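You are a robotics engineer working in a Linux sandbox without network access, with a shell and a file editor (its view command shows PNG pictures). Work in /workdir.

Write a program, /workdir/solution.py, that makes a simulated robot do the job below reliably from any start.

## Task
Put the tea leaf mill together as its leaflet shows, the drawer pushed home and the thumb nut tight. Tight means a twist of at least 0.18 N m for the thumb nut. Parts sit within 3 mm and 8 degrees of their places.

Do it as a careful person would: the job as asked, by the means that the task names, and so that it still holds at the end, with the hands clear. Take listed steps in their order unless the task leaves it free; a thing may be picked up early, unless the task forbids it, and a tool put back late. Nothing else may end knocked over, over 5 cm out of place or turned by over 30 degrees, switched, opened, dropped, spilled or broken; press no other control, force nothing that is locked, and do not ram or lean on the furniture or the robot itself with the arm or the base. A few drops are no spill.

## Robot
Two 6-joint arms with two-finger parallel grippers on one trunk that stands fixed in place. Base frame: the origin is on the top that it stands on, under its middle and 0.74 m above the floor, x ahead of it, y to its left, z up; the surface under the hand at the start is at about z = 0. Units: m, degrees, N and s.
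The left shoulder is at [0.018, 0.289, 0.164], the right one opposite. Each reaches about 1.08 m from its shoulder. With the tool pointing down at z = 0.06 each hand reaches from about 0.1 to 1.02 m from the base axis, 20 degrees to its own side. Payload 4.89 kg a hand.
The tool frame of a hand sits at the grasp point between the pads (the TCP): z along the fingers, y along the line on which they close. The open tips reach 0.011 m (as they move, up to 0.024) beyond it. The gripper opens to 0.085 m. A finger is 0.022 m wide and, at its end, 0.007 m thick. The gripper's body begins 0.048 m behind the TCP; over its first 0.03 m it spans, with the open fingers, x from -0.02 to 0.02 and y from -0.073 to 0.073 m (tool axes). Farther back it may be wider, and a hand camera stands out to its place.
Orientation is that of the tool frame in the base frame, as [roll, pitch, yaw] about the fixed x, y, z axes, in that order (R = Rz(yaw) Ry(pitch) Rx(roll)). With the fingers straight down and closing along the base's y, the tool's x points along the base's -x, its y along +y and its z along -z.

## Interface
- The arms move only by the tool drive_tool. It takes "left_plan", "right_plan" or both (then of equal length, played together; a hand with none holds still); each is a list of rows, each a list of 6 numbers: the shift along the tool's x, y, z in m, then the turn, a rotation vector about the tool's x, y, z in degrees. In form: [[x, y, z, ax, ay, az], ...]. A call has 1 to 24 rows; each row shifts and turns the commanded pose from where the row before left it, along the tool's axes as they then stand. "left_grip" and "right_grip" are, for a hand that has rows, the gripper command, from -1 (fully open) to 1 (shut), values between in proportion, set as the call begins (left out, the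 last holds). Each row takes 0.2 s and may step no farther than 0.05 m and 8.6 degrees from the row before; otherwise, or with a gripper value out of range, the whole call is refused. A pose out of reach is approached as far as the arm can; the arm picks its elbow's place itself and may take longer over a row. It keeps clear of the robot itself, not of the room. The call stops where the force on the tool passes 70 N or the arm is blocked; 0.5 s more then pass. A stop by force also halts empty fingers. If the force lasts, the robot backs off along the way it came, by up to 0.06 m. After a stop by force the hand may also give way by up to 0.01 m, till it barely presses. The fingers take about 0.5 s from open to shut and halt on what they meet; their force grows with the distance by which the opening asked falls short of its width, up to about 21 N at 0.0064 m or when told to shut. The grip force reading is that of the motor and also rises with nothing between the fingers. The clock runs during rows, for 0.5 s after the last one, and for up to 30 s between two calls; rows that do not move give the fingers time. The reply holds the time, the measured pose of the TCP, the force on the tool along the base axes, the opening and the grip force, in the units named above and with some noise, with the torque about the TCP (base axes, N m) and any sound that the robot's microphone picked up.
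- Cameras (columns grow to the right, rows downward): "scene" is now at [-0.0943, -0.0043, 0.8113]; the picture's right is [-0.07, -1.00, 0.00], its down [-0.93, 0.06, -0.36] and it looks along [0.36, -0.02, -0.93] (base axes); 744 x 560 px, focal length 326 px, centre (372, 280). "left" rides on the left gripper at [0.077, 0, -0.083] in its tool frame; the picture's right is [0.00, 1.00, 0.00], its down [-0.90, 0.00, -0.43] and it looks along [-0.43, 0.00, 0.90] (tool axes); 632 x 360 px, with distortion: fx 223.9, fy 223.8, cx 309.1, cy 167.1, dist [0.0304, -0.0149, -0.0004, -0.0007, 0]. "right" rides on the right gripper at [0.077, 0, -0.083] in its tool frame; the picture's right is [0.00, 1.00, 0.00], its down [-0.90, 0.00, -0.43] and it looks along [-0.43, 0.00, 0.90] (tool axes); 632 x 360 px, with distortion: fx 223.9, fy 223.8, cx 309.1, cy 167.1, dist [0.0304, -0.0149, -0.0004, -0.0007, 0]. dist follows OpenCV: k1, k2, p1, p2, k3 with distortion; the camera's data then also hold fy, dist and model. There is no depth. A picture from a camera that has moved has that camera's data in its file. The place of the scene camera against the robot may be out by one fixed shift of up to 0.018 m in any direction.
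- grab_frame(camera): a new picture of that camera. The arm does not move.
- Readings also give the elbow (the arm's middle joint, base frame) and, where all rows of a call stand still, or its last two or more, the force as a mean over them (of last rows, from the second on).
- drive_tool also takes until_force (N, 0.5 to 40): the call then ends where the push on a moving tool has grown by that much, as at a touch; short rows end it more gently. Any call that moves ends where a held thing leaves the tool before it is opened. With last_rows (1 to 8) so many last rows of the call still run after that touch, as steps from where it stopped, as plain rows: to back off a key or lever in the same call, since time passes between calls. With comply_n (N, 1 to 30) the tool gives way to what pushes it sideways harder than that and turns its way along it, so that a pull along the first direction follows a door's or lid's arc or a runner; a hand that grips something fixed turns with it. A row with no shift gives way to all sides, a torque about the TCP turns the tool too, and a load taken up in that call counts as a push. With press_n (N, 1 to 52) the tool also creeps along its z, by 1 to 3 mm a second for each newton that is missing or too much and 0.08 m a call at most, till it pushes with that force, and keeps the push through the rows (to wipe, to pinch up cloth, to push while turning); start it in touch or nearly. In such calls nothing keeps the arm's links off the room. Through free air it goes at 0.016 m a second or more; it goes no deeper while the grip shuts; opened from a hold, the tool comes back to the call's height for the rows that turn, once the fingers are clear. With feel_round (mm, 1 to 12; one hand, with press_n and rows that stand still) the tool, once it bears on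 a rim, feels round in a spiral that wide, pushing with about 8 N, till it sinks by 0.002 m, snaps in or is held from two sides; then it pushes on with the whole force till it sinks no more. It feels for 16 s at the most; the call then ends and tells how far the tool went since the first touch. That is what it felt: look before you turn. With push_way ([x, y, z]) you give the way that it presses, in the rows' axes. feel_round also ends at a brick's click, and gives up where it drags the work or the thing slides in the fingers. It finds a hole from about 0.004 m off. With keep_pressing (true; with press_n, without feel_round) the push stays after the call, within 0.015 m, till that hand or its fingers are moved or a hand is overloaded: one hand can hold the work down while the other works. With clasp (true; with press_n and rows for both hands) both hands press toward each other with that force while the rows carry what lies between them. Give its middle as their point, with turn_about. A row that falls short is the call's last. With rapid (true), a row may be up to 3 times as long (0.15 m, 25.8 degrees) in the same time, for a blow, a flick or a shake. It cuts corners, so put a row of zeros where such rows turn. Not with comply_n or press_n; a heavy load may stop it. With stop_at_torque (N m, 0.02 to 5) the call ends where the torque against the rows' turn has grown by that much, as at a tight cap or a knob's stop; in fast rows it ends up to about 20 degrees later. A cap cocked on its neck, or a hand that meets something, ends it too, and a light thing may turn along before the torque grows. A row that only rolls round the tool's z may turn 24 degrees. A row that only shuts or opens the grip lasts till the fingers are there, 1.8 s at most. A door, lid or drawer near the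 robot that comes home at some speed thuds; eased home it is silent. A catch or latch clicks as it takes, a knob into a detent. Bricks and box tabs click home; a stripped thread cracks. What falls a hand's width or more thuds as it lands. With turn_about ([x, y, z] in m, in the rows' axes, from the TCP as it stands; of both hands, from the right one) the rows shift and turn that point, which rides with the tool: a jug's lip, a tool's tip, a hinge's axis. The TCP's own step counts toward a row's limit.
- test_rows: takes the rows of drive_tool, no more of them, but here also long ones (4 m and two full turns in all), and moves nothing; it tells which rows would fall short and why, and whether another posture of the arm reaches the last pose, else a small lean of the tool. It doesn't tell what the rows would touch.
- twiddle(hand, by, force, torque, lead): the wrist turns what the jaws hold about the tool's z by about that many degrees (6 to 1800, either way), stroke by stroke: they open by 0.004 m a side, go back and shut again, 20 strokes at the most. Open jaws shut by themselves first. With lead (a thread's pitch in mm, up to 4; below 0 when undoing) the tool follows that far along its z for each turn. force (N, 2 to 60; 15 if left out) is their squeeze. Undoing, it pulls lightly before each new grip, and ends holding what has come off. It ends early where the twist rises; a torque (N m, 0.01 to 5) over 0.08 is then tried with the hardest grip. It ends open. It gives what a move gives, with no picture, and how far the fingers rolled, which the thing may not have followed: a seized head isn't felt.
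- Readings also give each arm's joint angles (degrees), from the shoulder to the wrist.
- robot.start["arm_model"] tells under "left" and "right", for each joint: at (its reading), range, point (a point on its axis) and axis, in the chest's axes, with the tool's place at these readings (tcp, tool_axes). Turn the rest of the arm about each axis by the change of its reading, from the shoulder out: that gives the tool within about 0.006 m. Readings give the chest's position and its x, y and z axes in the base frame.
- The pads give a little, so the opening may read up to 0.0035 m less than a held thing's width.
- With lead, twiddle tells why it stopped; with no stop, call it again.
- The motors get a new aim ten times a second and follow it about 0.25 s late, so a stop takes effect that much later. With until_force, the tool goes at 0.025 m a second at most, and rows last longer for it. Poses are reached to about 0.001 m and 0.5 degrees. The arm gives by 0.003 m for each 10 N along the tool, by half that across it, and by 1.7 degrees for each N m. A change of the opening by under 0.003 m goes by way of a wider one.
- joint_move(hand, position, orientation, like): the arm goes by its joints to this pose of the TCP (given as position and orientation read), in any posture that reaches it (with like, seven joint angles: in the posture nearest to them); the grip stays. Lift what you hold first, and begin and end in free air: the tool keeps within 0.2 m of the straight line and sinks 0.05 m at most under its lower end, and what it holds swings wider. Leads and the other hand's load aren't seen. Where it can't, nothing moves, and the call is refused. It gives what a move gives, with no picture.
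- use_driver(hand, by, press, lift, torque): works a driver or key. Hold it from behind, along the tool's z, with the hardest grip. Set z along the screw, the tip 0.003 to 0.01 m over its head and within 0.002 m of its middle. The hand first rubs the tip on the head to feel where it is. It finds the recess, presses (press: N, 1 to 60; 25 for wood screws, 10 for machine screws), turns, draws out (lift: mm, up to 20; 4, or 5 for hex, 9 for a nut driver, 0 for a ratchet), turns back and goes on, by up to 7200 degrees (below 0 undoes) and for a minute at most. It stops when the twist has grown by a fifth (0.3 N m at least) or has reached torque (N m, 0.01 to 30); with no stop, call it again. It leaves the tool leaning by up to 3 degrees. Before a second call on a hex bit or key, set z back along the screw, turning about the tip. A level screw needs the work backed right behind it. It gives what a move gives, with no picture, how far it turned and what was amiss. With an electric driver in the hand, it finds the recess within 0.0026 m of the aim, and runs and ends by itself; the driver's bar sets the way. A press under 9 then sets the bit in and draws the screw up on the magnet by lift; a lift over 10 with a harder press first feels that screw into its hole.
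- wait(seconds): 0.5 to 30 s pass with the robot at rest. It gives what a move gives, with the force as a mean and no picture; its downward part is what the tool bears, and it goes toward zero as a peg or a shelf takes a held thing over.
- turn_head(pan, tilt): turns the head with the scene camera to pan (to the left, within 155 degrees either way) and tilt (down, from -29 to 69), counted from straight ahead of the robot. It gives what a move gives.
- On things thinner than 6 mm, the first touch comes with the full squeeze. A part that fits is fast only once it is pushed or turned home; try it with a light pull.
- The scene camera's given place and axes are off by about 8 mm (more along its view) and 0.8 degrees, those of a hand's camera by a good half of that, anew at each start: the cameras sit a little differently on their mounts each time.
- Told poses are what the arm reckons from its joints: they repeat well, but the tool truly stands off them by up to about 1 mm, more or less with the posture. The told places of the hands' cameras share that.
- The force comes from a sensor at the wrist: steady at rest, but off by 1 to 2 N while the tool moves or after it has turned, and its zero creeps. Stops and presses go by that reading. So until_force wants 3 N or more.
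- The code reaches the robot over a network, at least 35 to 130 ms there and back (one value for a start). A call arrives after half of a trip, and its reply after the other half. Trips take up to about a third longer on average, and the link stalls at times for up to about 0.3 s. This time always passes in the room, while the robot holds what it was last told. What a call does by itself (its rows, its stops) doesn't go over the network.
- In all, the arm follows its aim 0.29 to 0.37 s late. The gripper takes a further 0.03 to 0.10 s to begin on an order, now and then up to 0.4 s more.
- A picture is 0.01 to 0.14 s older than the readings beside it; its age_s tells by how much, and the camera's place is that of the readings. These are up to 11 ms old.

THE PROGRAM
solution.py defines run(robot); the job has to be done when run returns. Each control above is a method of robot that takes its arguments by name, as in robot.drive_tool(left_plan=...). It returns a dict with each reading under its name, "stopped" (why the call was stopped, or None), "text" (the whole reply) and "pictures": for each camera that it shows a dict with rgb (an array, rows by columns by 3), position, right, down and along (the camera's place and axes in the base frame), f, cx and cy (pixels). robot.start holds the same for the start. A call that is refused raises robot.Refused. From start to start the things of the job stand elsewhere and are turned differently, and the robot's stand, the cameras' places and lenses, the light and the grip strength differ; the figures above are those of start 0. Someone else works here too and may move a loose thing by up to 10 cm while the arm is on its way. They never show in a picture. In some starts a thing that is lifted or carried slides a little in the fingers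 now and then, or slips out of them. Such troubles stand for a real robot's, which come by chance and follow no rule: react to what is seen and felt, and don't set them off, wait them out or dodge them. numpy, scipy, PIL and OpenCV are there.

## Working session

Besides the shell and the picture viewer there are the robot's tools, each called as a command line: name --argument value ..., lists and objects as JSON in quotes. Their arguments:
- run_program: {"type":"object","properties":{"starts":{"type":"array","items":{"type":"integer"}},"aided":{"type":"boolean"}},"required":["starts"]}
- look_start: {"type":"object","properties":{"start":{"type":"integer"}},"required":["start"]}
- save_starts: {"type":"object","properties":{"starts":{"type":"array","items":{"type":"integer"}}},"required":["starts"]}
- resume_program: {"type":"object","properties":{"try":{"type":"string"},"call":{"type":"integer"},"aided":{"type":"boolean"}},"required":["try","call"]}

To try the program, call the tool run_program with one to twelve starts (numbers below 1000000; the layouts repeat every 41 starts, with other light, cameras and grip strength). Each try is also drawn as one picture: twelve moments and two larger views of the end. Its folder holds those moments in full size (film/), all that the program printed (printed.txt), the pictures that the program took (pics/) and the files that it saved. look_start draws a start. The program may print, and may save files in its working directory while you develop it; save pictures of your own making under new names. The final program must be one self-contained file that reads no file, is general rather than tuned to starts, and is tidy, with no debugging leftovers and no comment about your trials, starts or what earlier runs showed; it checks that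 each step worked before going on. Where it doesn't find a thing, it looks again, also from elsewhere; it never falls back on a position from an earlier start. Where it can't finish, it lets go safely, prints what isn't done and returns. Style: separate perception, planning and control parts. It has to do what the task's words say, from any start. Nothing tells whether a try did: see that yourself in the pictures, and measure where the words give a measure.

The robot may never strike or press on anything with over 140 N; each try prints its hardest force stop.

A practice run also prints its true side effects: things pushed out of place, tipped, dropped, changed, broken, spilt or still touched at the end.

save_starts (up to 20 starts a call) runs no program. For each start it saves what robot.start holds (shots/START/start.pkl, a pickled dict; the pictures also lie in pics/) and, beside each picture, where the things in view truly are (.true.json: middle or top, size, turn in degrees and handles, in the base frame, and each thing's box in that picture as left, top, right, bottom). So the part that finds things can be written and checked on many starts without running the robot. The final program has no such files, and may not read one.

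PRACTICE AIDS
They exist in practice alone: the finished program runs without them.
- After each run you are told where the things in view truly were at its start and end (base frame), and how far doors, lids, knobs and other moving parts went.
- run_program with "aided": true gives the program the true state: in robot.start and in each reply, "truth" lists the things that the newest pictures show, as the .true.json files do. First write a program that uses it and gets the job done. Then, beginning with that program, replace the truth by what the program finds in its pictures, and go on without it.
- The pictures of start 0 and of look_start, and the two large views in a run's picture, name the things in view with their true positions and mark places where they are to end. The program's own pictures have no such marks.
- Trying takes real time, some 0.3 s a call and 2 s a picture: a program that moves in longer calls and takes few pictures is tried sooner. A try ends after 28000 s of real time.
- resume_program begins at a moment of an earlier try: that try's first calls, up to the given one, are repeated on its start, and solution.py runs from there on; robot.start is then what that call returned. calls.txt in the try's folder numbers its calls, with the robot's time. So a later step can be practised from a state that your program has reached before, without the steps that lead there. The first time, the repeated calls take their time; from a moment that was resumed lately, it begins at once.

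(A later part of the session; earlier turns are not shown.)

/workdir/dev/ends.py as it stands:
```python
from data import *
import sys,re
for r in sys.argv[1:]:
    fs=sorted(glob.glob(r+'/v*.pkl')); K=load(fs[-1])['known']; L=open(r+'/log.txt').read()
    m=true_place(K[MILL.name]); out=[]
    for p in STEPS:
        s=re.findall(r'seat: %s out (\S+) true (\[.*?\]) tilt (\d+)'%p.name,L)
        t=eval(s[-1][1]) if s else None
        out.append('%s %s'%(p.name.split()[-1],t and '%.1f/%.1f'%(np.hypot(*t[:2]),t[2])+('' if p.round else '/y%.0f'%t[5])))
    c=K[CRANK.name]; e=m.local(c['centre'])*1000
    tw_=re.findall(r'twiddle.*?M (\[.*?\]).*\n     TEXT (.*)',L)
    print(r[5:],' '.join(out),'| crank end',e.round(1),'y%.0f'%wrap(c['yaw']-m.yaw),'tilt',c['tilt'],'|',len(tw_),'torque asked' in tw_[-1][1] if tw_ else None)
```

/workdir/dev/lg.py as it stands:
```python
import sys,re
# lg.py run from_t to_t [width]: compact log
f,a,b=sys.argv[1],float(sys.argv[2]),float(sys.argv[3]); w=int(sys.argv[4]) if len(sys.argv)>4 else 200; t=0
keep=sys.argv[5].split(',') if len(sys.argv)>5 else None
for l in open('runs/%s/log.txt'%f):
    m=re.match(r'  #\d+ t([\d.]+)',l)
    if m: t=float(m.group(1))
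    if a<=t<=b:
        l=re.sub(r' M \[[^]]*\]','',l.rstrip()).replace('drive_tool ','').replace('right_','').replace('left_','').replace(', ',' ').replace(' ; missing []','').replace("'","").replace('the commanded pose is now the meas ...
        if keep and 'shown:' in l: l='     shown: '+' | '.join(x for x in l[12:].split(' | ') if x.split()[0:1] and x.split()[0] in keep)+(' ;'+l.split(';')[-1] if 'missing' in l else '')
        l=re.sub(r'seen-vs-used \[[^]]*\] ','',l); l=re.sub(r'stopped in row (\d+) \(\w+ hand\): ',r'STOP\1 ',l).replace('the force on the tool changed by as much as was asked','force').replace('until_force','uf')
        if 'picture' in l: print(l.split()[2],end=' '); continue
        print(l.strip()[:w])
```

```bash
cd /workdir && export OMP_NUM_THREADS=1; python3 dev/ends.py runs/040_* | cut -c1-220; python3 dev/lg.py 040_start60 330 520 240 crank,"crank(X90)","crank(X-90)","crank(Y-162)"
```

```text
040_start47 drawer 0.8/0.0/y0 cone 1.0/0.0 ring 0.0/0.0 hopper 1.4/0.0 lid 1.0/0.0 crank 2.1/-9.0/y0 nut 0.0/1.0 | crank end [ 36.7  -1.5 165. ] y-2 tilt 0 | 1 True
040_start53 drawer 0.1/0.0/y0 cone 0.0/0.0 ring 0.0/0.0 hopper 0.0/0.0 lid 0.0/0.0 crank 1.6/-9.0/y0 nut 0.0/1.0 | crank end [ 36.4  -1.2 165. ] y-3 tilt 0 | 1 True
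040_start54 drawer 0.3/0.0/y0 cone 0.0/0.0 ring 1.4/0.0 hopper 0.0/0.0 lid 1.0/0.0 crank 1.2/-9.0/y0 nut 0.0/1.0 | crank end [ 35.5   0.3 165. ] y-1 tilt 0 | 1 True
040_start55 drawer 0.9/0.0/y0 cone 1.4/0.0 ring 1.4/0.0 hopper 1.4/0.0 lid 1.0/0.0 crank 1.3/-8.0/y0 nut 0.0/1.0 | crank end [ 36.3  -0.9 165. ] y-2 tilt 0 | 1 True
040_start56 drawer 0.4/0.0/y0 cone 1.0/0.0 ring 1.0/0.0 hopper 2.0/0.0 lid 1.0/0.0 crank 0.7/-9.0/y0 nut 0.0/1.0 | crank end [ 35.7  -1.4 165. ] y-2 tilt 0 | 12 True
040_start57 drawer 1.4/0.0/y0 cone 0.0/0.0 ring 0.0/0.0 hopper 0.0/0.0 lid 0.0/0.0 crank 1.3/-9.0/y0 nut 0.0/1.0 | crank end [ 36.  -2. 165.] y-3 tilt 0 | 1 True
040_start58 drawer 0.8/0.0/y0 cone 1.0/0.0 ring 0.0/0.0 hopper 1.4/0.0 lid 1.0/0.0 crank 1.5/-9.0/y0 nut 0.0/1.0 | crank end [ 35.6  -0.7 165. ] y-2 tilt 0 | 1 True
040_start60 drawer 0.3/0.0/y0 cone 1.0/0.0 ring 1.4/0.0 hopper 1.0/0.0 lid 0.0/0.0 crank None nut None | crank end [  42.  -149.6   11. ] y175 tilt 90 | 0 None
040_start62 drawer 1.3/0.0/y0 cone 0.0/0.0 ring 0.0/0.0 hopper 1.4/0.0 lid 1.4/0.0 crank 1.8/-9.0/y0 nut 0.0/1.0 | crank end [ 36.3  -1.2 165. ] y-2 tilt 0 | 1 True
040_start63 drawer 0.8/0.0/y0 cone 0.0/0.0 ring 0.9/0.0 hopper 0.9/0.0 lid 0.9/0.0 crank 1.8/-9.0/y0 nut 0.0/1.0 | crank end [ 35.8  -1.9 165. ] y-3 tilt 0 | 12 True
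040_start66 drawer 0.8/0.0/y0 cone 0.0/0.0 ring 1.0/0.0 hopper 0.0/0.0 lid 0.0/0.0 crank 0.6/-9.0/y0 nut 0.0/1.0 | crank end [ 35.8  -0.3 165. ] y-1 tilt 0 | 1 True
040_start77 drawer 0.4/0.0/y0 cone 0.0/0.0 ring 0.0/0.0 hopper 1.4/0.0 lid 1.4/0.0 crank 0.6/-9.0/y0 nut 0.0/1.0 | crank end [ 36.6  -0.6 165. ] y-2 tilt 0 | 9 True
#185 t333.8 r 24 rows {uf: 4} [243.9 -171.5 105.6 15.0 -49.9] F [0.3 0.2 0.5] o 0.0227
#186 t337.8 r 15 rows {uf: 4} [244.1 -171.2 37.5 15.0 -50.0] F [-0.3 -0.3 -0.5] o 0.0227 STOP15 force; the commanded pose now lies on the rows line as far along as the tool got {STOP15 "force; the commanded pose now lies on the rows line as
#187 t339.1 r 2 rows {grip: 0.08} [244.1 -171.2 37.4 15.1 -50.0] F [-0.1 -0.1 -1.1] o 0.0395
#189 t341.7 r 9 rows  [244.5 -170.8 225.5 15.0 -50.3] F [-0.3 -0.4 -1.4] o 0.0395
v043 shown: crank c0.93 s0.88 v0.7 e[-0.9 -1.4] y-1.8
>> take right [230.0 -175.0 38.0 15.0 0.0] score 0.015 lid
#192 t344.7 r 8 rows  [230.7 -175.4 225.0 15.1 0.1] F [0.6 -0.4 -0.4] o 0.0395
#193 t346.0 r 2 rows {grip: -0.11} [230.6 -175.5 225.0 15.1 0.1] F [1.0 -1.0 -0.9] o 0.0476
v044 shown: crank c0.92 s0.93 v1.0 e[-0.9 -0.6] y-0.5
#195 t352.4 r 24 rows {uf: 5.0} [228.6 -175.9 107.6 15.1 0.1] F [-0.3 1.1 0.5] o 0.0476
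#196 t354.3 r 6 rows {uf: 5.0} [228.4 -175.7 87.4 15.1 -0.2] F [0.2 -1.4 0.1] o 0.0476
v045 shown: crank c0.81 s0.88 v1.0 e[-0.5 0.3] y-0.5
#198 t357.7 r 11 rows {uf: 5.0} [229.4 -176.1 38.6 14.7 0.2] F [0.3 0.3 0.0] o 0.0476
#199 t359.2 r 3 rows {grip: 1.0} [229.4 -176.1 38.6 14.7 0.3] F [0.3 0.6 0.1] o 0.0232
v046 load: FIRST s0.86 slip [0.0 0.0 0.0] true-used [-0.5 0.2 -0.4] tilt 0/0
shown: crank c0.61 s0.79 v0.8 e[0.0 0.3] y-0.4
#202 t363.6 r 11 rows  [229.9 -175.3 224.4 15.2 -0.2] F [0.1 0.9 -0.9] o 0.0232
>> put_on right [363.0 33.0 164.0 15.0 -0.0] score 0.015 lid
#204 t366.8 r 11 rows  [364.1 32.4 239.2 14.7 -0.1] F [-0.1 0.4 -1.3] o 0.0232
v047 load:  s0.80 slip [0.0 0.0 0.0] true-used [-0.0 0.6 -0.0] tilt 0/0
shown:
#206 t369.5 r 7 rows {uf: 5.0} [363.2 33.1 216.8 15.2 0.2] F [-0.2 0.5 0.5] o 0.0232
v048 load:  s0.85 slip [0.0 0.0 0.0] true-used [-0.2 -0.2 -0.6] tilt 0/0
shown:
#208 t373.7 r 13 rows {uf: 12 comply_n: 1.5} [363.7 32.8 163.8 15.2 -0.1] F [0.2 -0.3 3.8] o 0.0232
#209 t375.0 r 2 rows {grip: 0.08} [363.5 32.7 162.4 15.2 -0.1] F [0.7 -0.1 -0.3] o 0.0389
#211 t376.8 r 5 rows  [363.1 32.7 238.4 15.2 0.0] F [0.4 -0.8 -1.1] o 0.0389
>> check hopper lid
>> seating hopper lid
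#213 t378.7 r 4 rows  [325.1 17.1 273.6 21.6 15.9] F [0.1 -0.6 -0.2] o 0.0389
v049 shown:
seat: hopper lid out 0.2 true [0.0 0.0 0.0 0.0 0.0 -22.0] tilt 0
>> take right [166.0 -107.0 26.0 153.0 0.0] score 0.014 crank
#216 t385.0 r 18 rows  [165.2 -107.7 225.0 152.7 -0.2] F [2.5 0.6 1.3] o 0.0389
#217 t386.3 r 2 rows {grip: -0.04} [165.2 -107.7 224.9 152.7 -0.2] F [2.4 0.5 1.0] o 0.044
v050 shown: crank c0.95 s0.95 v1.0 e[0.5 -1.2] y-0.2
#219 t393.4 r 24 rows {uf: 5.0} [165.6 -107.4 104.6 152.7 -0.2] F [-0.6 -0.8 -0.2] o 0.044
#220 t395.7 r 8 rows {uf: 5.0} [166.0 -108.7 76.0 152.7 0.4] F [1.3 0.2 0.8] o 0.044
v051 shown: crank c0.79 s0.88 v0.9 e[-0.3 -1.0] y-0.5
#222 t399.1 r 11 rows {uf: 5.0} [166.2 -108.7 26.5 152.7 -0.1] F [-0.3 0.6 -0.3] o 0.044
#223 t400.6 r 3 rows {grip: 1.0} [166.2 -108.7 26.5 152.7 -0.1] F [-0.6 0.6 0.0] o 0.0199
v052 load: FIRST s0.93 slip [0.0 0.0 0.0] true-used [0.0 0.5 0.6] tilt 0/0
shown:
#226 t404.2 r 12 rows  [164.5 -106.8 224.8 152.7 -0.1] F [-0.9 0.0 -0.7] o 0.0  {heard: thud}
PRINT Setback: the mill crank has slipped out of the fingers
#227 t405.5 r 2 rows {grip: 0.15} [164.5 -106.8 224.7 152.7 -0.1] F [-1.0 0.0 -0.7] o 0.0361
>> seek mill crank
#229 t410.7 r 21 rows  [119.8 -106.4 256.7 -0.1 0.9] F [-3.1 0.2 -2.2] o 0.0361
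v053 shown: crank(X90) c0.67 s0.95 v1.0 e[-0.7 1.2 -0.4] TRUE tilt 90 yaw 107 z11 y107
>> inspect mill crank
#232 t416.6 r 9 rows  [243.1 -108.5 225.2 59.8 13.9] F [-1.8 0.5 -1.1] o 0.0361
v054 shown: crank(X90) c0.78 s0.84 v1.0 e[-0.9 -0.0 -0.4] TRUE tilt 90 yaw 107 z11 y108
#234 t422.4 r 22 rows {uf: 5.0} [243.8 -107.5 123.9 59.3 13.8] F [0.8 -0.4 0.2] o 0.0361
v055 shown: crank(X90) c0.51 s0.77 v1.0 e[-0.6 0.1 -0.4] TRUE tilt 90 yaw 107 z11 y108
#237 t427.1 r 6 rows  [243.5 -108.3 224.8 59.7 13.9] F [0.4 0.0 -1.0] o 0.0361
#239 t430.5 r 12 rows  [277.5 -120.1 224.9 139.6 26.0] F [1.4 -0.6 1.4] o 0.0361
v056 shown: crank(X90) c0.71 s0.77 v1.0 e[-0.9 1.1 -0.4] TRUE tilt 90 yaw 107 z11 y107
#241 t437.1 r 23 rows {uf: 5.0} [276.6 -118.9 117.6 139.6 26.0] F [-0.1 0.6 0.2] o 0.0361
v057 shown: crank(X-90) c0.63 s0.75 v0.7 e[-22.8 69.7 -0.4] TRUE tilt 90 yaw 107 z11 y-73
#244 t446.2 r 6 rows  [278.3 -120.7 224.6 139.5 25.8] F [0.2 0.3 -0.4] o 0.0361
PRINT Setback: the mill crank has moved
>> inspect mill crank
#246 t449.3 r 10 rows  [195.1 9.4 225.7 72.9 26.0] F [-0.6 0.5 -1.3] o 0.0361
v058 shown: crank(X90) c0.96 s0.79 v0.4 e[-4.5 -0.1 -0.4] TRUE tilt 90 yaw 107 z11 y100
#248 t459.1 r 23 rows {uf: 5.0} [194.9 8.3 118.0 72.4 26.1] F [-0.2 -0.5 0.3] o 0.0361
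v059 shown: crank(X90) c0.51 s0.82 v0.6 e[0.0 -0.1 -0.4] TRUE tilt 90 yaw 107 z11 y107
#251 t465.4 r 6 rows  [195.5 8.3 225.0 72.4 26.0] F [-0.9 0.3 -0.1] o 0.0361
PRINT Setback: the mill crank has moved
>> inspect mill crank
#253 t467.5 r 5 rows  [243.2 -109.3 224.7 59.1 14.0] F [-0.7 1.0 0.2] o 0.0361
v060 shown: crank(X90) c0.77 s0.83 v1.0 e[-0.8 -0.1 -0.4] TRUE tilt 90 yaw 107 z11 y108
#255 t473.2 r 22 rows {uf: 5.0} [244.1 -108.2 123.2 59.7 13.9] F [-0.4 -1.3 1.1] o 0.0361
v061 shown: crank(X90) c0.49 s0.75 v1.0 e[-0.8 -0.0 -0.4] TRUE tilt 90 yaw 107 z11 y108
#258 t477.9 r 6 rows  [243.6 -109.2 225.3 59.7 13.9] F [-0.2 -0.9 -0.3] o 0.0361
#260 t481.4 r 12 rows  [277.3 -120.5 225.1 138.9 26.2] F [1.1 -0.9 0.8] o 0.0361
v062 shown: crank(X90) c0.73 s0.82 v1.0 e[-1.1 1.1 -0.4] TRUE tilt 90 yaw 107 z11 y108
#262 t487.6 r 23 rows {uf: 5.0} [277.0 -119.8 117.7 139.5 25.8] F [0.4 0.1 0.3] o 0.0361
v063 shown: crank(X-90) c0.66 s0.75 v0.7 e[-22.2 69.6 -0.4] TRUE tilt 90 yaw 107 z11 y-73
#265 t495.7 r 6 rows  [277.4 -120.6 225.0 139.4 25.8] F [0.0 -0.1 -0.4] o 0.0361
PRINT Setback: the mill crank has moved
>> inspect mill crank
#267 t498.8 r 10 rows  [195.6 8.5 224.6 72.4 25.8] F [-0.7 -0.4 -0.3] o 0.0361
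v064 shown: crank(X90) c0.94 s0.75 v0.5 e[-5.1 0.1 -0.4] TRUE tilt 90 yaw 107 z11 y100
#269 t508.1 r 23 rows {uf: 5.0} [195.8 9.1 117.9 72.4 26.2] F [0.0 0.4 0.2] o 0.0361
v065 shown: crank(X90) c0.54 s0.82 v0.6 e[-0.7 -0.3 -0.4] TRUE tilt 90 yaw 107 z11 y107
#272 t512.6 r 6 rows  [195.9 9.1 225.3 72.5 26.1] F [0.3 0.4 -0.8] o 0.0361
PRINT Setback: the mill crank has moved
>> inspect mill crank
#274 t514.6 r 5 rows  [243.4 -109.1 225.3 59.7 13.8] F [-0.7 0.4 -0.1] o 0.0361
v066 shown: crank(X90) c0.79 s0.82 v1.0 e[-0.9 0.1 -0.4] TRUE tilt 90 yaw 107 z11 y108
```

```bash
cd /workdir && wc -l src/*.py && cat src/c_perception.py
```

```text
   190 src/a_geometry.py
   316 src/b_parts.py
   577 src/c_perception.py
   665 src/d_planning.py
   278 src/e_control.py
   326 src/f_job.py
  2352 total


# =============================================================================
# Perception
# =============================================================================


# How each material differs from the table: hue and its spread (degrees), usual saturation, range of brightness (logs).
MATERIALS = {
    "paper": (-12, 30, 0.10, -0.9, 1.0),
    "ceramic": (-22, 25, 0.11, -0.5, 1.0),
    "steel": (-45, 30, 0.13, -0.9, 1.5),
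    "iron": (-55, 30, 0.12, -2.2, -0.2),
    "walnut": (10, 30, 0.40, -1.8, 0.1),
    "beech": (45, 14, 0.42, -1.3, 0.4),
    "copper": (38, 20, 0.60, -2.3, 0.3),
    "brass": (63, 14, 0.55, -1.2, 1.0),
}
GLARING = ("steel", "brass")  # these may shine white


def ramp(values, zero, one):
    return np.clip((values - zero) / (one - zero), 0, 1)


def finger_hulls(opening):
    """Convex point sets that cover what a hand's camera sees of its own gripper, in the tool frame."""
    half, tip = opening / 2, tip_reach(opening)
    hulls = [list(itertools.product((-0.032, 0.032), (-0.04, 0.04), (-0.052, -0.1)))]
    for s, (depth, outline) in itertools.product((-1, 1), (
            (0.0115, [(half + y, tip - z) for y in (0, 0.008) for z in (0, 0.038)]),
            (0.014, [(half + y, tip - z) for y, z in ((0.004, 0.018), (0.012, 0.018), (0, 0.04),
                                                      (-0.004, 0.056), (0.022, 0.05))]),
            (0.02, [(half, tip - 0.045), (half + 0.022, tip - 0.046), (0.05 + 0.27 * opening, -0.075),
                    (0.012, -0.06), (0.02, -0.09)]))):
        hulls.append([(x, s * y, z) for x in (-depth, depth) for y, z in outline])
    return hulls


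def camera_frame(picture):
    axes = np.column_stack([picture["right"], picture["down"], picture["along"]])
    return Frame(picture["position"], Rotation.from_matrix(axes).as_matrix())


class View:
    """A picture of a hand's camera, freed of distortion.

    It is given the hand's frame and opening, the camera's told place on it, and the capsules of the other links.
    """

    def __init__(self, picture, hand, opening, camera, capsules, offset=None):
        self.focal = np.array([picture["f"], picture.get("fy", picture["f"])], float)
        self.centre = np.array([picture["cx"], picture["cy"]], float)
        self.size = np.array(picture["rgb"].shape[1::-1])
        lens = np.array([[self.focal[0], 0, self.centre[0]], [0, self.focal[1], self.centre[1]], [0, 0, 1]])
        maps = cv2.initUndistortRectifyMap(lens, np.array(picture.get("dist", np.zeros(5)), float), None, lens,
                                           tuple(self.size), cv2.CV_32FC1)
        self.rgb = cv2.remap(np.float32(picture["rgb"]), *maps, cv2.INTER_CUBIC,
                             borderMode=cv2.BORDER_REPLICATE).clip(0, 255)
        self.framed = (np.dstack(maps) > 1).all(axis=2) & (np.dstack(maps) < self.size - 2).all(axis=2)
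        self.hand, self.opening, self.told, self.capsules = hand, opening, hand * camera, capsules
        self.aim(offset)

    def aim(self, offset):
        """Sets how the camera truly sits against its told place (None: not known yet), and what the robot hides."""
        self.frame = self.told * (offset or Frame())
        self.calibrated = offset is not None
        fingers = np.zeros(self.size[::-1], np.uint8)
        for hull in finger_hulls(self.opening):
            self.cover(fingers, self.hand(hull))
        spare = 5 if offset else 31
        blocked = cv2.dilate(fingers, np.ones((spare, spare), np.uint8)) > 0
        balls = np.vstack([np.c_[np.linspace(a, b, n), np.full(n, radius + 0.004)] for a, b, radius in self.capsules
                           for n in [2 + int(2 * np.linalg.norm(b - a) / radius)]])
        centres = balls[:, :3] - self.frame.p
        tangent = np.sqrt(np.maximum(np.sum(centres**2, axis=1) - balls[:, 3]**2, 1e-6))
        links = (self.rays @ centres.T > tangent).any(axis=2)
        self.open = self.framed & ~blocked & ~self.enlarged(links)

    @property
    def rays(self):
        """The directions of a coarse grid of pixels, in the base frame."""
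        grid = np.dstack(np.meshgrid(*(np.arange(1.5, n, 4) for n in self.size)))
        return unit(np.dstack([(grid - self.centre) / self.focal, np.ones(grid.shape[:2])])) @ self.frame.R.T

    def enlarged(self, coarse):
        return cv2.resize(np.float32(coarse), tuple(self.size)) > 0.25

    def pixels(self, seen):
        """Of points in the camera's frame."""
        return seen[..., :2] / np.maximum(seen[..., 2:], 0.01) * self.focal + self.centre

    def project(self, points):
        return self.pixels(self.frame.local(points))

    def blur(self, point):
        """How far out it may be in telling where on the table this point is, for the camera's unsteady aim."""
        sight = self.frame.p - point
        return 0.004 * np.linalg.norm(sight) ** 3 / max(sight[2], 0.01) ** 2

    def cover(self, mask, points):
        """Fills the convex outline of the points."""
        cv2.fillConvexPoly(mask, cv2.convexHull(np.int32(self.project(points).round())), 1)

    def lookup(self, image, pixels):
        """The image's values at these pixels; zero beyond its border."""
        columns, rows = np.moveaxis(np.int32(pixels + 0.5), -1, 0)
        return image[rows.clip(0, self.size[1] - 1), columns.clip(0, self.size[0] - 1)] * (
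            (pixels > 0) & (pixels < self.size - 1)).all(axis=-1)

    @cached_property
    def grain(self):
        """The usual step in the root of the colour across a line where there is no edge."""
        smooth = cv2.blur(np.sqrt(self.rgb + 8), (3, 1))
        return float(np.median(np.linalg.norm(smooth[2:] - smooth[:-2], axis=2)[self.open[1:-1]]))

    def on_level(self, z):
        """Where the rays of the coarse grid meet this level; far away for those that do not."""
        rays = self.rays
        return self.frame.p + rays * (self.frame.p[2] - z) / np.maximum(-rays[..., 2:], 1e-3)

    @cached_property
    def colours(self):
        """Hue, saturation and brightness, as they differ from those of the table, which is the greenest large area."""
        red, green, blue = np.moveaxis(np.log(cv2.GaussianBlur(self.rgb, (0, 0), 0.9) + 5), 2, 0)
        logs = np.dstack([red - green, green - blue, (red + green + blue) / 3])
        ground = self.on_level(0)
        likely = self.open[2::4, 2::4] & (np.abs(ground[..., :2] - (0.33, 0)) < (0.4, 0.5)).all(axis=2)
        spots = logs[2::4, 2::4][likely if likely.sum() > 200 else self.open[2::4, 2::4]]
        spots = spots[spots[:, 2] >= np.percentile(spots[:, 2], 90) - 1.0]
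        tries = spots[::len(spots) // 150 + 1]
        alike = np.linalg.norm(tries[:, None, :2] - spots[:, :2], axis=2) < 0.03
        large = alike.sum(axis=1) >= 0.3 * alike.sum(axis=1).max()
        table = np.median(spots[alike[large][tries[large, 0].argmin()]], axis=0)
        for _ in range(3):
            table = np.median(spots[np.linalg.norm(spots[:, :2] - table[:2], axis=1) < 0.03], axis=0)
        logs -= table
        return azimuth(logs), np.hypot(logs[..., 0], logs[..., 1]), logs[..., 2]

    @cached_property
    def evidence(self):
        """By material, for each pixel: 1 where it looks like that, -1 like the table, -0.2 like neither."""
        hue, saturation, brightness = map(np.float32, self.colours)
        glare = np.maximum(ramp(brightness, 0.15, 0.35), ramp(self.rgb.mean(axis=2), 232, 246) * (brightness > 0.1))
        maps = {}
        for material, (own_hue, spread, usual, darkest, lightest) in MATERIALS.items():
            like = (ramp(np.abs(wrap(hue - own_hue)), 1.3 * spread, 0.6 * spread)
                    * ramp(saturation, 0.15 * usual, 0.45 * usual) * ramp(saturation, 3 * usual, 2 * usual)
                    * ramp(brightness, darkest - 0.25, darkest) * ramp(brightness, lightest + 0.25, lightest))
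            if material in GLARING:
                like = np.maximum(like, 0.7 * glare)
            maps[material] = ramp(saturation, 0.025, 0.055) * (0.8 + 1.2 * like) - 1
        return maps

    def table_bounds(self):
        """The least and the greatest x and y of the table that it shows."""
        _, saturation, brightness = self.colours
        table = np.uint8((saturation < 0.035) & (brightness > -0.8) & self.open)
        table = cv2.morphologyEx(table, cv2.MORPH_OPEN, np.ones((9, 9), np.uint8))[2::4, 2::4]
        _, labels, sizes, _ = cv2.connectedComponentsWithStats(table)
        points = self.on_level(0)[labels == 1 + sizes[1:, cv2.CC_STAT_AREA].argmax()]
        return np.percentile(points[:, :2], (0.1, 99.9), axis=0)


def outline(view, body, hiders, spacing=2.5):
    """Points on the visible edges of a body, in its own frame, and the edges' normals in the picture."""
    shape, seen = body.shape, view.frame.inverse() * body.place
    corners = seen(shape.vertices)
    facing = (np.sum((shape.normals @ seen.R.T) * corners[shape.faces[:, 0]], axis=1) < 0)[shape.edge_faces]
    ends = shape.edge_ends[(facing[:, 0] != facing[:, 1]) | facing.all(axis=1) & shape.creased]
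    spans = np.diff(view.pixels(corners[ends]), axis=1)[:, 0]
    lengths = np.minimum(np.linalg.norm(spans, axis=1), 400)
    marks = np.arange(spacing / 2, lengths.sum(), spacing)
    edge = np.searchsorted(np.cumsum(lengths), marks)
    share = ((np.cumsum(lengths)[edge] - marks) / lengths[edge])[:, None]
    points = shape.vertices[ends[edge, 0]] * share + shape.vertices[ends[edge, 1]] * (1 - share)
    normals = unit(spans[edge]) @ [[0, 1], [-1, 0]]
    pixels = view.pixels(seen(points))
    shown = (seen(points)[:, 2] > 0.03) & view.lookup(view.open, pixels + 2 * normals) & view.lookup(
        view.open, pixels - 2 * normals)
    for hider in hiders:
        corners = view.frame.local(hider.place(hider.shape.vertices))
        box = view.pixels(corners)
        near = shown & (pixels >= box.min(axis=0)).all(axis=1) & (pixels <= box.max(axis=0)).all(axis=1)
        if near.any():
            shown[near] = ~hidden(seen(points[near]), corners[hider.shape.faces])
    return points[shown], normals[shown]


def edges_across(view, pixels, normals, reach):
    """Along each normal, by quarter pixels: how strong an edge is there against the picture's grain, and its offset."""
    offsets = np.arange(-reach - 1.25, reach + 1.3, 0.25)
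    line = pixels[:, None] + offsets[:, None] * normals[:, None]
    along = (normals @ [[0, -1], [1, 0]])[:, None]
    profile = sum(cv2.remap(view.rgb, np.float32(line + k * along), None, cv2.INTER_CUBIC) for k in (-1, 0, 1)) / 3
    noise = 2 * np.sqrt(profile.mean(axis=(1, 2)) + 8) * (view.grain + 0.04)
    step = np.linalg.norm(profile[:, 8:] - profile[:, :-8], axis=2) / noise[:, None]
    before, peak, after = step[:, :-2], step[:, 1:-1], step[:, 2:]
    bend = np.minimum(before - 2 * peak + after, -1e-6)
    return peak * ((peak > before) & (peak >= after)), offsets[5:-5] + (0.125 * (before - after) / bend).clip(-0.2, 0.2)


def edges_near(view, pixels, normals, reach):
    """The offset and the strength of the likeliest edge along each normal."""
    strengths, offsets = edges_across(view, pixels, normals, reach)
    best = np.arange(len(pixels)), np.argmax(np.minimum(strengths, 15) * np.exp(-(offsets / reach) ** 2), axis=1)
    return offsets[best] * (strengths[best] > 0), strengths[best]


@dataclass
class Body:
    """A shape at a place. Its slack gives the likely errors: along its axes in mm, then about them in degrees."""

    shape: Shape
    place: Frame
    slack: tuple = (0, 0, 0, 0, 0, 0)
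    support: float = 0.0  # the share of its visible outline that was found on edges
    points: int = 0  # how many points of its outline were visible
    colour: float = 0.0  # the mean evidence of the pixels that it covers
    share: float = 0.0  # how much of it can be seen

    @property
    def quality(self):
        return self.colour * self.support**2 * min(self.share / 0.5, 1) * (self.points >= 15)

    @property
    def merit(self):
        """To choose among ways that one thing may lie: the points of its outline that were found, less the others."""
        return self.points * (2 * self.support - 1)


def vote(view, body, others, moves):
    """Of the places that blends of these moves (twists, either way) lead to, that with most of the outline on edges."""
    points, normals = outline(view, body, [body, *others])
    if len(points) < 10:
        return body.place
    pixels, moves = view.project(body.place(points)), np.array(moves)
    pulls = np.array([np.sum((view.project(body.place(points + move[:3] + np.cross(move[3:], points))) - pixels) * normals, axis=1)
                      for move in moves])
    reach, width = np.ceil(np.abs(pulls).sum(axis=0).max()) + 1, max(3.2, np.abs(pulls).max() / 3)
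    edges = ramp(edges_across(view, pixels, normals, reach)[0], 1.5, 4)
    near = np.minimum(cv2.GaussianBlur(edges, (0, 0), width, sigmaY=1e-3) * 2.5 * width, 1)
    blends = np.array(list(itertools.product(np.linspace(-1, 1, 17), repeat=len(moves))))
    votes = near[np.arange(len(points)), np.int32(4 * (blends @ pulls + reach) + 0.5)].sum(axis=1)
    return body.place * Frame.twist(blends[np.argmax(votes * (1 - 0.05 * np.sum(blends**2, axis=1)))] @ moves)


def fit_edges(views, bodies, others=(), reach=0.006, mount_slack=(0,) * 6, view_slack=(0,) * 6):
    """Moves the bodies till their outlines lie on the pictures' edges; the others only hide them.

    The camera's mount, and its place in each view, may give as well. Returns the bodies and the mount's change.
    """
    slacks = [body.slack for body in bodies] + [mount_slack] + [view_slack] * len(views)
    spread = (np.maximum(slacks, 1e-4) * np.repeat([0.001, np.pi / 180], 3)).ravel()
    change = np.zeros((len(slacks), 6))
    frames, mount = [view.frame for view in views], len(bodies)
    for narrowing in (1, 0.7, 0.45, 0.3, 0.15, 0.05, 0, 0):
        moved = [replace(body, place=body.place * Frame.twist(step), support=0.0, points=0)
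                 for body, step in zip(bodies, change)]
        rows, misses, weights = [np.zeros((0, len(spread)))], [np.zeros(0)], [np.zeros(0)]
        for (v, view), (b, body) in itertools.product(enumerate(views, mount + 1), enumerate(moved)):
            view.frame = frames[v - mount - 1] * Frame.twist(change[mount] + change[v])
            points, normals = outline(view, body, [*moved, *others])
            if len(points) < 10:
                continue
            seen = view.frame.local(body.place(points))
            span = np.clip(round(4 * narrowing * reach * view.focal[0] / np.median(seen[:, 2])) / 4, 1.5, 25)
            offsets, strengths = edges_near(view, view.pixels(seen), normals, span)
            pull = normals * view.focal / seen[:, 2:]
            pull = np.c_[pull, -np.sum(pull * seen[:, :2], axis=1) / seen[:, 2]]
            own = pull @ view.frame.R.T @ body.place.R
< truncated lines 280-335 >
...np.ones((2 * grown + 1,) * 2, np.uint8)) > 0

    def within(self, points):
        return ((points[..., :2] > self.table[0] + 0.015) & (points[..., :2] < self.table[1] - 0.015)).all(axis=-1)

    def on_table(self, body):
        """Whether a body is within the table's bounds, where nothing else stands, and the table shows round it."""
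        middle = body.place(body.shape.vertices.mean(axis=0))
        free = all(box_distance(other.place.local(middle), *other.shape.bounds) > 0.008 for other in self.known)
        band = self.silhouette(body, 8) & ~self.silhouette(body, 2) & self.unexplained
        return self.within(middle) and free and np.sum(self.view.colours[1][band] < 0.05) > 0.4 * band.sum()

    def cover_sum(self, shape, turn, points, images):
        """For the turned shape at each of the points: the images (by material) summed over it, and its apparent area."""
        samples, areas, materials = shape.samples
        spots = points[:, None] + turn(samples)
        sight = self.view.frame.p - spots
        weights = np.maximum(np.sum(areas @ turn.R.T * sight, axis=2), 0) / np.linalg.norm(sight, axis=2) ** 3
        pixels = self.view.project(spots)
        values = np.zeros(weights.shape)
        for material in np.unique(materials):
            values[:, materials == material] = self.view.lookup(images[material], pixels[:, materials == material])
        return np.sum(values * self.view.lookup(self.unexplained, pixels) * weights, axis=1), weights.sum(axis=1)

    def colour(self, shape, place):
        """The mean evidence for a shape at a place, and the share of it that can be seen."""
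        turn, point = Frame(R=place.R), place.p[None]
        (total,), (area,) = self.cover_sum(shape, turn, point, self.view.evidence)
        (seen,), _ = self.cover_sum(shape, turn, point, dict.fromkeys(MATERIALS, self.unexplained))
        return total / max(seen, 1e-9), seen / area

    def seeds(self, thing, near, count=3):
        """Where the thing's colours gather most."""
        view, ground = self.view, self.view.on_level(thing.middle[2])
        allowed = self.within(ground)
        if near is not None:
            allowed &= np.linalg.norm((ground - near.p)[..., :2], axis=2) < 0.13 + thing.radius
        like = np.max([view.evidence[material] for material in np.unique(thing.shape.materials)], axis=0)
        like = cv2.resize(np.maximum(like, 0) * self.unexplained, allowed.shape[::-1], interpolation=cv2.INTER_AREA)
        heat = cv2.GaussianBlur(like * allowed, (0, 0), 0.12 * thing.radius * view.focal[0] / view.frame.p[2]) * allowed
        for _ in range(count):
            if heat.max() < 0.05:
                return
            seed = ground[np.unravel_index(heat.argmax(), heat.shape)] * (1, 1, 0)
            heat *= np.linalg.norm((ground - seed)[..., :2], axis=2) > 2 * thing.radius
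            yield seed

    def refine(self, shape, place, reach):
        """The body that the edges show within reach of this place."""
        radius = np.linalg.norm(shape.vertices[:, :2], axis=1).max()
        place = vote(self.view, Body(shape, place), self.known, reach * np.diag([1, 1, 0, 0, 0, 1 / radius])[[0, 1, 5]])
        along_view = 0.7 if self.view.calibrated else 6
        (body,), _ = fit_edges([self.view], [Body(shape, place, (10, 10, 0.3, 0, 0, 5))], self.known, 0.002,
                               view_slack=(0.5, 0.5, along_view, 0.1, 0.1, 0.1))
        body.colour, body.share = self.colour(shape, body.place)
        return body

    def turns(self, thing, shape, place, yaw=None):
        """The bodies near this place in all the turns that look much the same; only the nearest to a yaw, if given."""
        pivot = Frame(shape.pieces[0].mean(axis=0) * (1, 1, 0))
        turns = [pivot * Frame.upright(0, 0, 0, turn) * pivot.inverse() for turn in np.arange(0, 360, 360 / thing.likeness)]
        if yaw is not None:
            turns = [min(turns, key=lambda turn: abs(wrap((place * turn).yaw - yaw)))]
        body = self.refine(shape, place * turns[0], 0.009 if self.view.calibrated else 0.016)
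        return [body, *(self.refine(shape, body.place * turn, 0.009) for turn in turns[1:])]

    def candidates(self, thing, shape, near=None, yaw=None):
        """For each spot where the thing may be, anywhere or within a shove of the place near: its turns there."""
        centre = Frame(-thing.middle * (1, 1, 0))
        yaws = np.arange(0, 1 if thing.round else 360 / thing.likeness if thing is thing.part else 360, 15.0)
        for seed in self.seeds(thing, near):
            place = best_place(
                lambda points, turn: self.cover_sum(shape, Frame.upright(0, 0, 0, turn) * centre, points, self.view.evidence)[0],
                seed, thing.radius / 4, 4, yaws) * centre
            if np.prod(self.colour(shape, place)) > 0.12:
                yield self.turns(thing, shape, self.refine(shape, place, 0.005 + thing.radius / 10).place, yaw)

    def find(self, thing, shape, near=None, yaw=None):
        """The best body for the thing; None where it is not seen."""
        found = map(best_turn, self.candidates(thing, shape, near, yaw))
        return max((body for body in found if body.quality > self.GOOD and self.on_table(body)),
                   key=lambda body: body.quality, default=None)


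def find_leaflet(views):
    """It stands beyond the parts and faces the robot. Returns its place, or None."""
    searches = [Search(view, None) for view in views]
    place = best_place(lambda points, yaw: sum(
        search.cover_sum(LEAFLET_FACE, Frame.upright(0, 0, 0, yaw), points, search.view.evidence)[0] for search in searches),
        np.array([0.5, 0, 0]), 0.035, 9, np.arange(-30.0, 31, 10))
    (body,), _ = fit_edges(views, [Body(LEAFLET_FACE, place, (15, 15, 0, 0, 0, 3))], reach=0.015,
                           view_slack=(4, 4, 5, 0.5, 0.5, 0.5))
    colours, shares = np.transpose([search.colour(LEAFLET_FACE, body.place) for search in searches])
    return body.place if colours @ shares > 0.4 * max(shares.sum(), 0.5) else None


SEARCH_ORDER = (MILL, DRAWER, HOPPER, LID, RING, CRANK, CONE, NUT)  # the large and plain ones first


def bodies_of(world, but=()):
    return [Body(world.shape(thing), place) for thing, place in world.places.items() if thing.part not in but]


def take_in(world, view, held=()):
    """Brings the world up to date with a view, in which the held bodies hide some of it. Returns the parts it shows."""
    shown = {}
    for part in filter(world.loose, SEARCH_ORDER):
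        search = Search(view, world.table, [*bodies_of(world, but=[part]), *held])
        form = world.form(part) or part
        shape, believed = world.shape(form), world.places.get(form)
        yaw = world.last_seen[MILL].yaw if part is MILL and MILL in world.last_seen else None
        colour, share = (0, 0) if believed is None else search.colour(shape, believed)
        body = None
        if share > 0.2:
            body = best_turn(search.turns(form, shape, believed, None if form is DRAWER else believed.yaw), 10)
        if body is None or body.quality < 0.4:
            bar = body.quality + 0.05 if body else 0.5 if believed else 0
            for other_form in part.forms if part in world.tumbled else [form]:
                other = search.find(other_form, world.shape(other_form), believed, yaw)
                if other and other.quality > bar:
                    form, body, bar = other_form, other, other.quality
        if body and body.quality > 0.15:
            shown[part] = body
            blur = view.blur(body.place(form.middle))
            if form not in world.places or blur < 0.004 or np.linalg.norm(body.place.p - believed.p) > 1.5 * blur:
                world.put(form, Frame.upright(*body.place.p[:2], 0, body.place.yaw))
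        elif colour < -0.3 and share > 0.4:
            world.forget(part)
    return shown


def attitude(world, part, views):
    """The form and the place of a tumbled part that agree best with these close views; None if none does."""
    others, near = bodies_of(world, but=[part]), world.last_seen[part]
    guesses = [(form, body.place) for view, form in itertools.product(views, part.forms)
               for body in next(Search(view, world.table, others).candidates(form, form.shape, near), ())]
    flat, leaning = ((5, 5, 0.5, 0, 0, 5), 0.004, 0.6), ((6, 6, 6, 12, 12, 12), 0.008, 0.5)
    for slack, reach, least in (flat, leaning):
        fits = [(form, fit_edges(views, [Body(form.shape, place, slack)], others, reach,
                                 view_slack=(0.4, 0.4, 0.4, 0.07, 0.07, 0.07))[0][0]) for form, place in guesses]
        fits = [(form, body) for form, body in fits if body.support > least and body.place.lean < 25]
        if fits:
            form, body = max(fits, key=lambda fit: fit[1].points * (3 * fit[1].support - 1))  # edges found count double
            return form, Frame.upright(*body.place(form.middle)[:2], 0, body.place.yaw) * Frame(form.middle * (-1, -1, 0))
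    return None


def calibrate(world, views):
    """How the camera of these views of the mill truly sits against its told place; None if they do not agree."""
    places = [take_in(world, view).get(MILL) for view in views]
    if not all(places):
        return None
    middle = Frame(np.mean([body.place.p for body in places], axis=0) * (1, 1, 0), world.places[MILL].R)
    (mill,), mount = fit_edges(views, [Body(world.shape(MILL), middle, (10, 10, 0, 0, 0, 3))], bodies_of(world, but=[MILL]),
                               0.014, mount_slack=(6, 6, 6, 1, 1, 1))
    world.put(MILL, mill.place)
    for reach in (0.005, 0.003):
        things = set()
        for view in views:
            view.aim(mount)
            things.update(take_in(world, view))
        bodies = [Body(world.shape(thing), world.places[thing], (5, 5, 0, 0, 0, 3)) for thing in things & {*world.places}]
        _, change = fit_edges(views, bodies, bodies_of(world, but=things), reach,
                              mount_slack=(4, 4, 4, 0.8, 0.8, 0.8), view_slack=(0.4, 0.4, 0.4, 0.07, 0.07, 0.07))
        mount = mount * change
    for view in views:
        view.aim(mount)
    places = [take_in(world, view).get(MILL) for view in views]
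    agree = all(places) and np.ptp([body.place.p for body in places], axis=0).max() < 0.003
    return mount if agree else None


def slot_signs(view, mill):
    """For each quarter turn of the mill: how well the view shows its front, and how unlike its sides the middle is."""
    hue, saturation, brightness = view.colours
    images = saturation * np.cos(np.radians(hue)), saturation * np.sin(np.radians(hue)), brightness
    signs = np.zeros((4, 2))
    for quarter in range(4):
        place = mill * Frame.upright(0, 0, 0, 90 * quarter)
        sight = view.frame.p - place((0, -0.054, 0.04))
        pixels = view.project(place([[[(x, y, z) for x in xs for z in np.linspace(*zs, 5)]
                                      for xs in (np.linspace(-0.02, 0.02, 6), (-0.046, -0.042, -0.038, 0.038, 0.042, 0.046))]
                                     for y, zs in ((-0.0527, (0.02, 0.04)), (-0.0553, (0.058, 0.067)))]))
        facing = -unit(sight) @ place.R[:, 1]
        if facing > 0.2 and view.lookup(view.open, pixels).all():
            means = np.stack([view.lookup(image, pixels).mean(axis=2) for image in images], axis=-1)
            signs[quarter] = facing / np.linalg.norm(sight), np.linalg.norm(means[:, 0] - means[:, 1], axis=1).sum()
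    return signs


def front_of(signs):
    """The quarter turn that brings the mill's frame round to its slot, from the signs of some views; None if unclear."""
    signs = np.array([np.zeros((4, 2)), *signs])
    weights, contrasts = signs[signs[..., 0].argmax(axis=0), np.arange(4)].T
    contrasts = np.where(weights > 0.6, contrasts, 0.3)
    *_, second, best = np.argsort(contrasts)
    return best if contrasts[best] > contrasts[second] + 0.12 else None


def follow_load(view, load, others):
    """The body of a held part, which may have slid down and swung between the pads; the load is brought up to date.

    Only the change since the first view counts, so the errors of the camera and of the shape drop out.
    """
    def fit(shape, place, slack, reach=0.003):
        return fit_edges([view], [Body(shape, place, slack)], others, reach)[0][0]

    def drop(body):
        return -pads.local(body.place.p)[Z]

    if not load.looked:
        slack = (3, 3, 3, 2, 2, 0 if load.form.round else 1)
        load.looked = view.hand.inverse() * fit(load.form.shape, view.hand * load.in_tool, slack, 0.004).place
    pads = view.hand * load.pads
    shape = load.form.shape.at(load.pads.inverse() * load.slip * load.looked)
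    still = fit(shape, pads, (0,) * 6)
    if still.support < 0.65:
        moved = max((fit(shape, pads * Frame.twist((0, 0, -slide, 0, np.radians(swing), 0)), (0.3, 0, 4, 0, 4, 0))
                     for slide, swing in itertools.product((0.001, 0.003, 0.005, 0.009), (0, 4, -4))),
                    key=lambda body: body.support - 15 * abs(drop(body)))
        if drop(moved) > 0.0013 and moved.support > max(still.support + 0.12, 0.58):
            load.slip = view.hand.inverse() * moved.place * load.pads.inverse() * load.slip
    return Body(load.form.shape, view.hand * load.slip * load.looked, support=still.support)


def drawer_shows(view, mill, drawer):
    """Whether the drawer's front is yellower than the wood beside it, which the empty slot is not."""
    def hue(place, xs, y, zs):
        points = [(side * x, y, z) for side in (-1, 1) for x in np.linspace(*xs, 4) for z in np.linspace(*zs, 5)]
        return np.median(view.lookup(view.colours[0], view.project(place(points))))

    return hue(drawer, (0.014, 0.023), -0.0405, (0.006, 0.022)) > hue(mill, (0.038, 0.046), -0.0527, (0.02, 0.036)) + 5


def seat_check(view, world, part):
    """How far a fitted part stands out of its seat, the way that it went in; infinite if the mill looks as if without it."""
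    def fit(body, *others):
        return fit_edges([view], [body], others, 0.004)[0][0]

    rest = mill_shape(tuple(other for other in world.fitted if other is not part))
    bare = fit(Body(rest, world.places[MILL], (2, 2, 0, 0, 0, 1)))
    seat = bare.place * Frame(part.seat)
    if part is DRAWER:
        out, farthest, slack = -AXES[Y], 0.065, (0.3, 5, 0.3, 0, 0, 0)
    else:
        out, farthest, slack = UP, SPINDLE_TIP - part.seat[2], (0.3, 0.3, 4, 1, 1, 0 if part.round else 5)
    body = max((fit(Body(part.shape, seat * Frame(out * distance), slack), bare)
                for distance in np.arange(0, farthest + 0.003, 0.006)), key=lambda body: body.support)
    gain = body.merit + fit(Body(rest, bare.place), body).merit - fit(Body(rest, bare.place)).merit
    there = gain > 0.25 * body.points > 4 and (part is not DRAWER or drawer_shows(view, bare.place, body.place))
    return seat.local(body.place.p) @ out if there else np.inf
```

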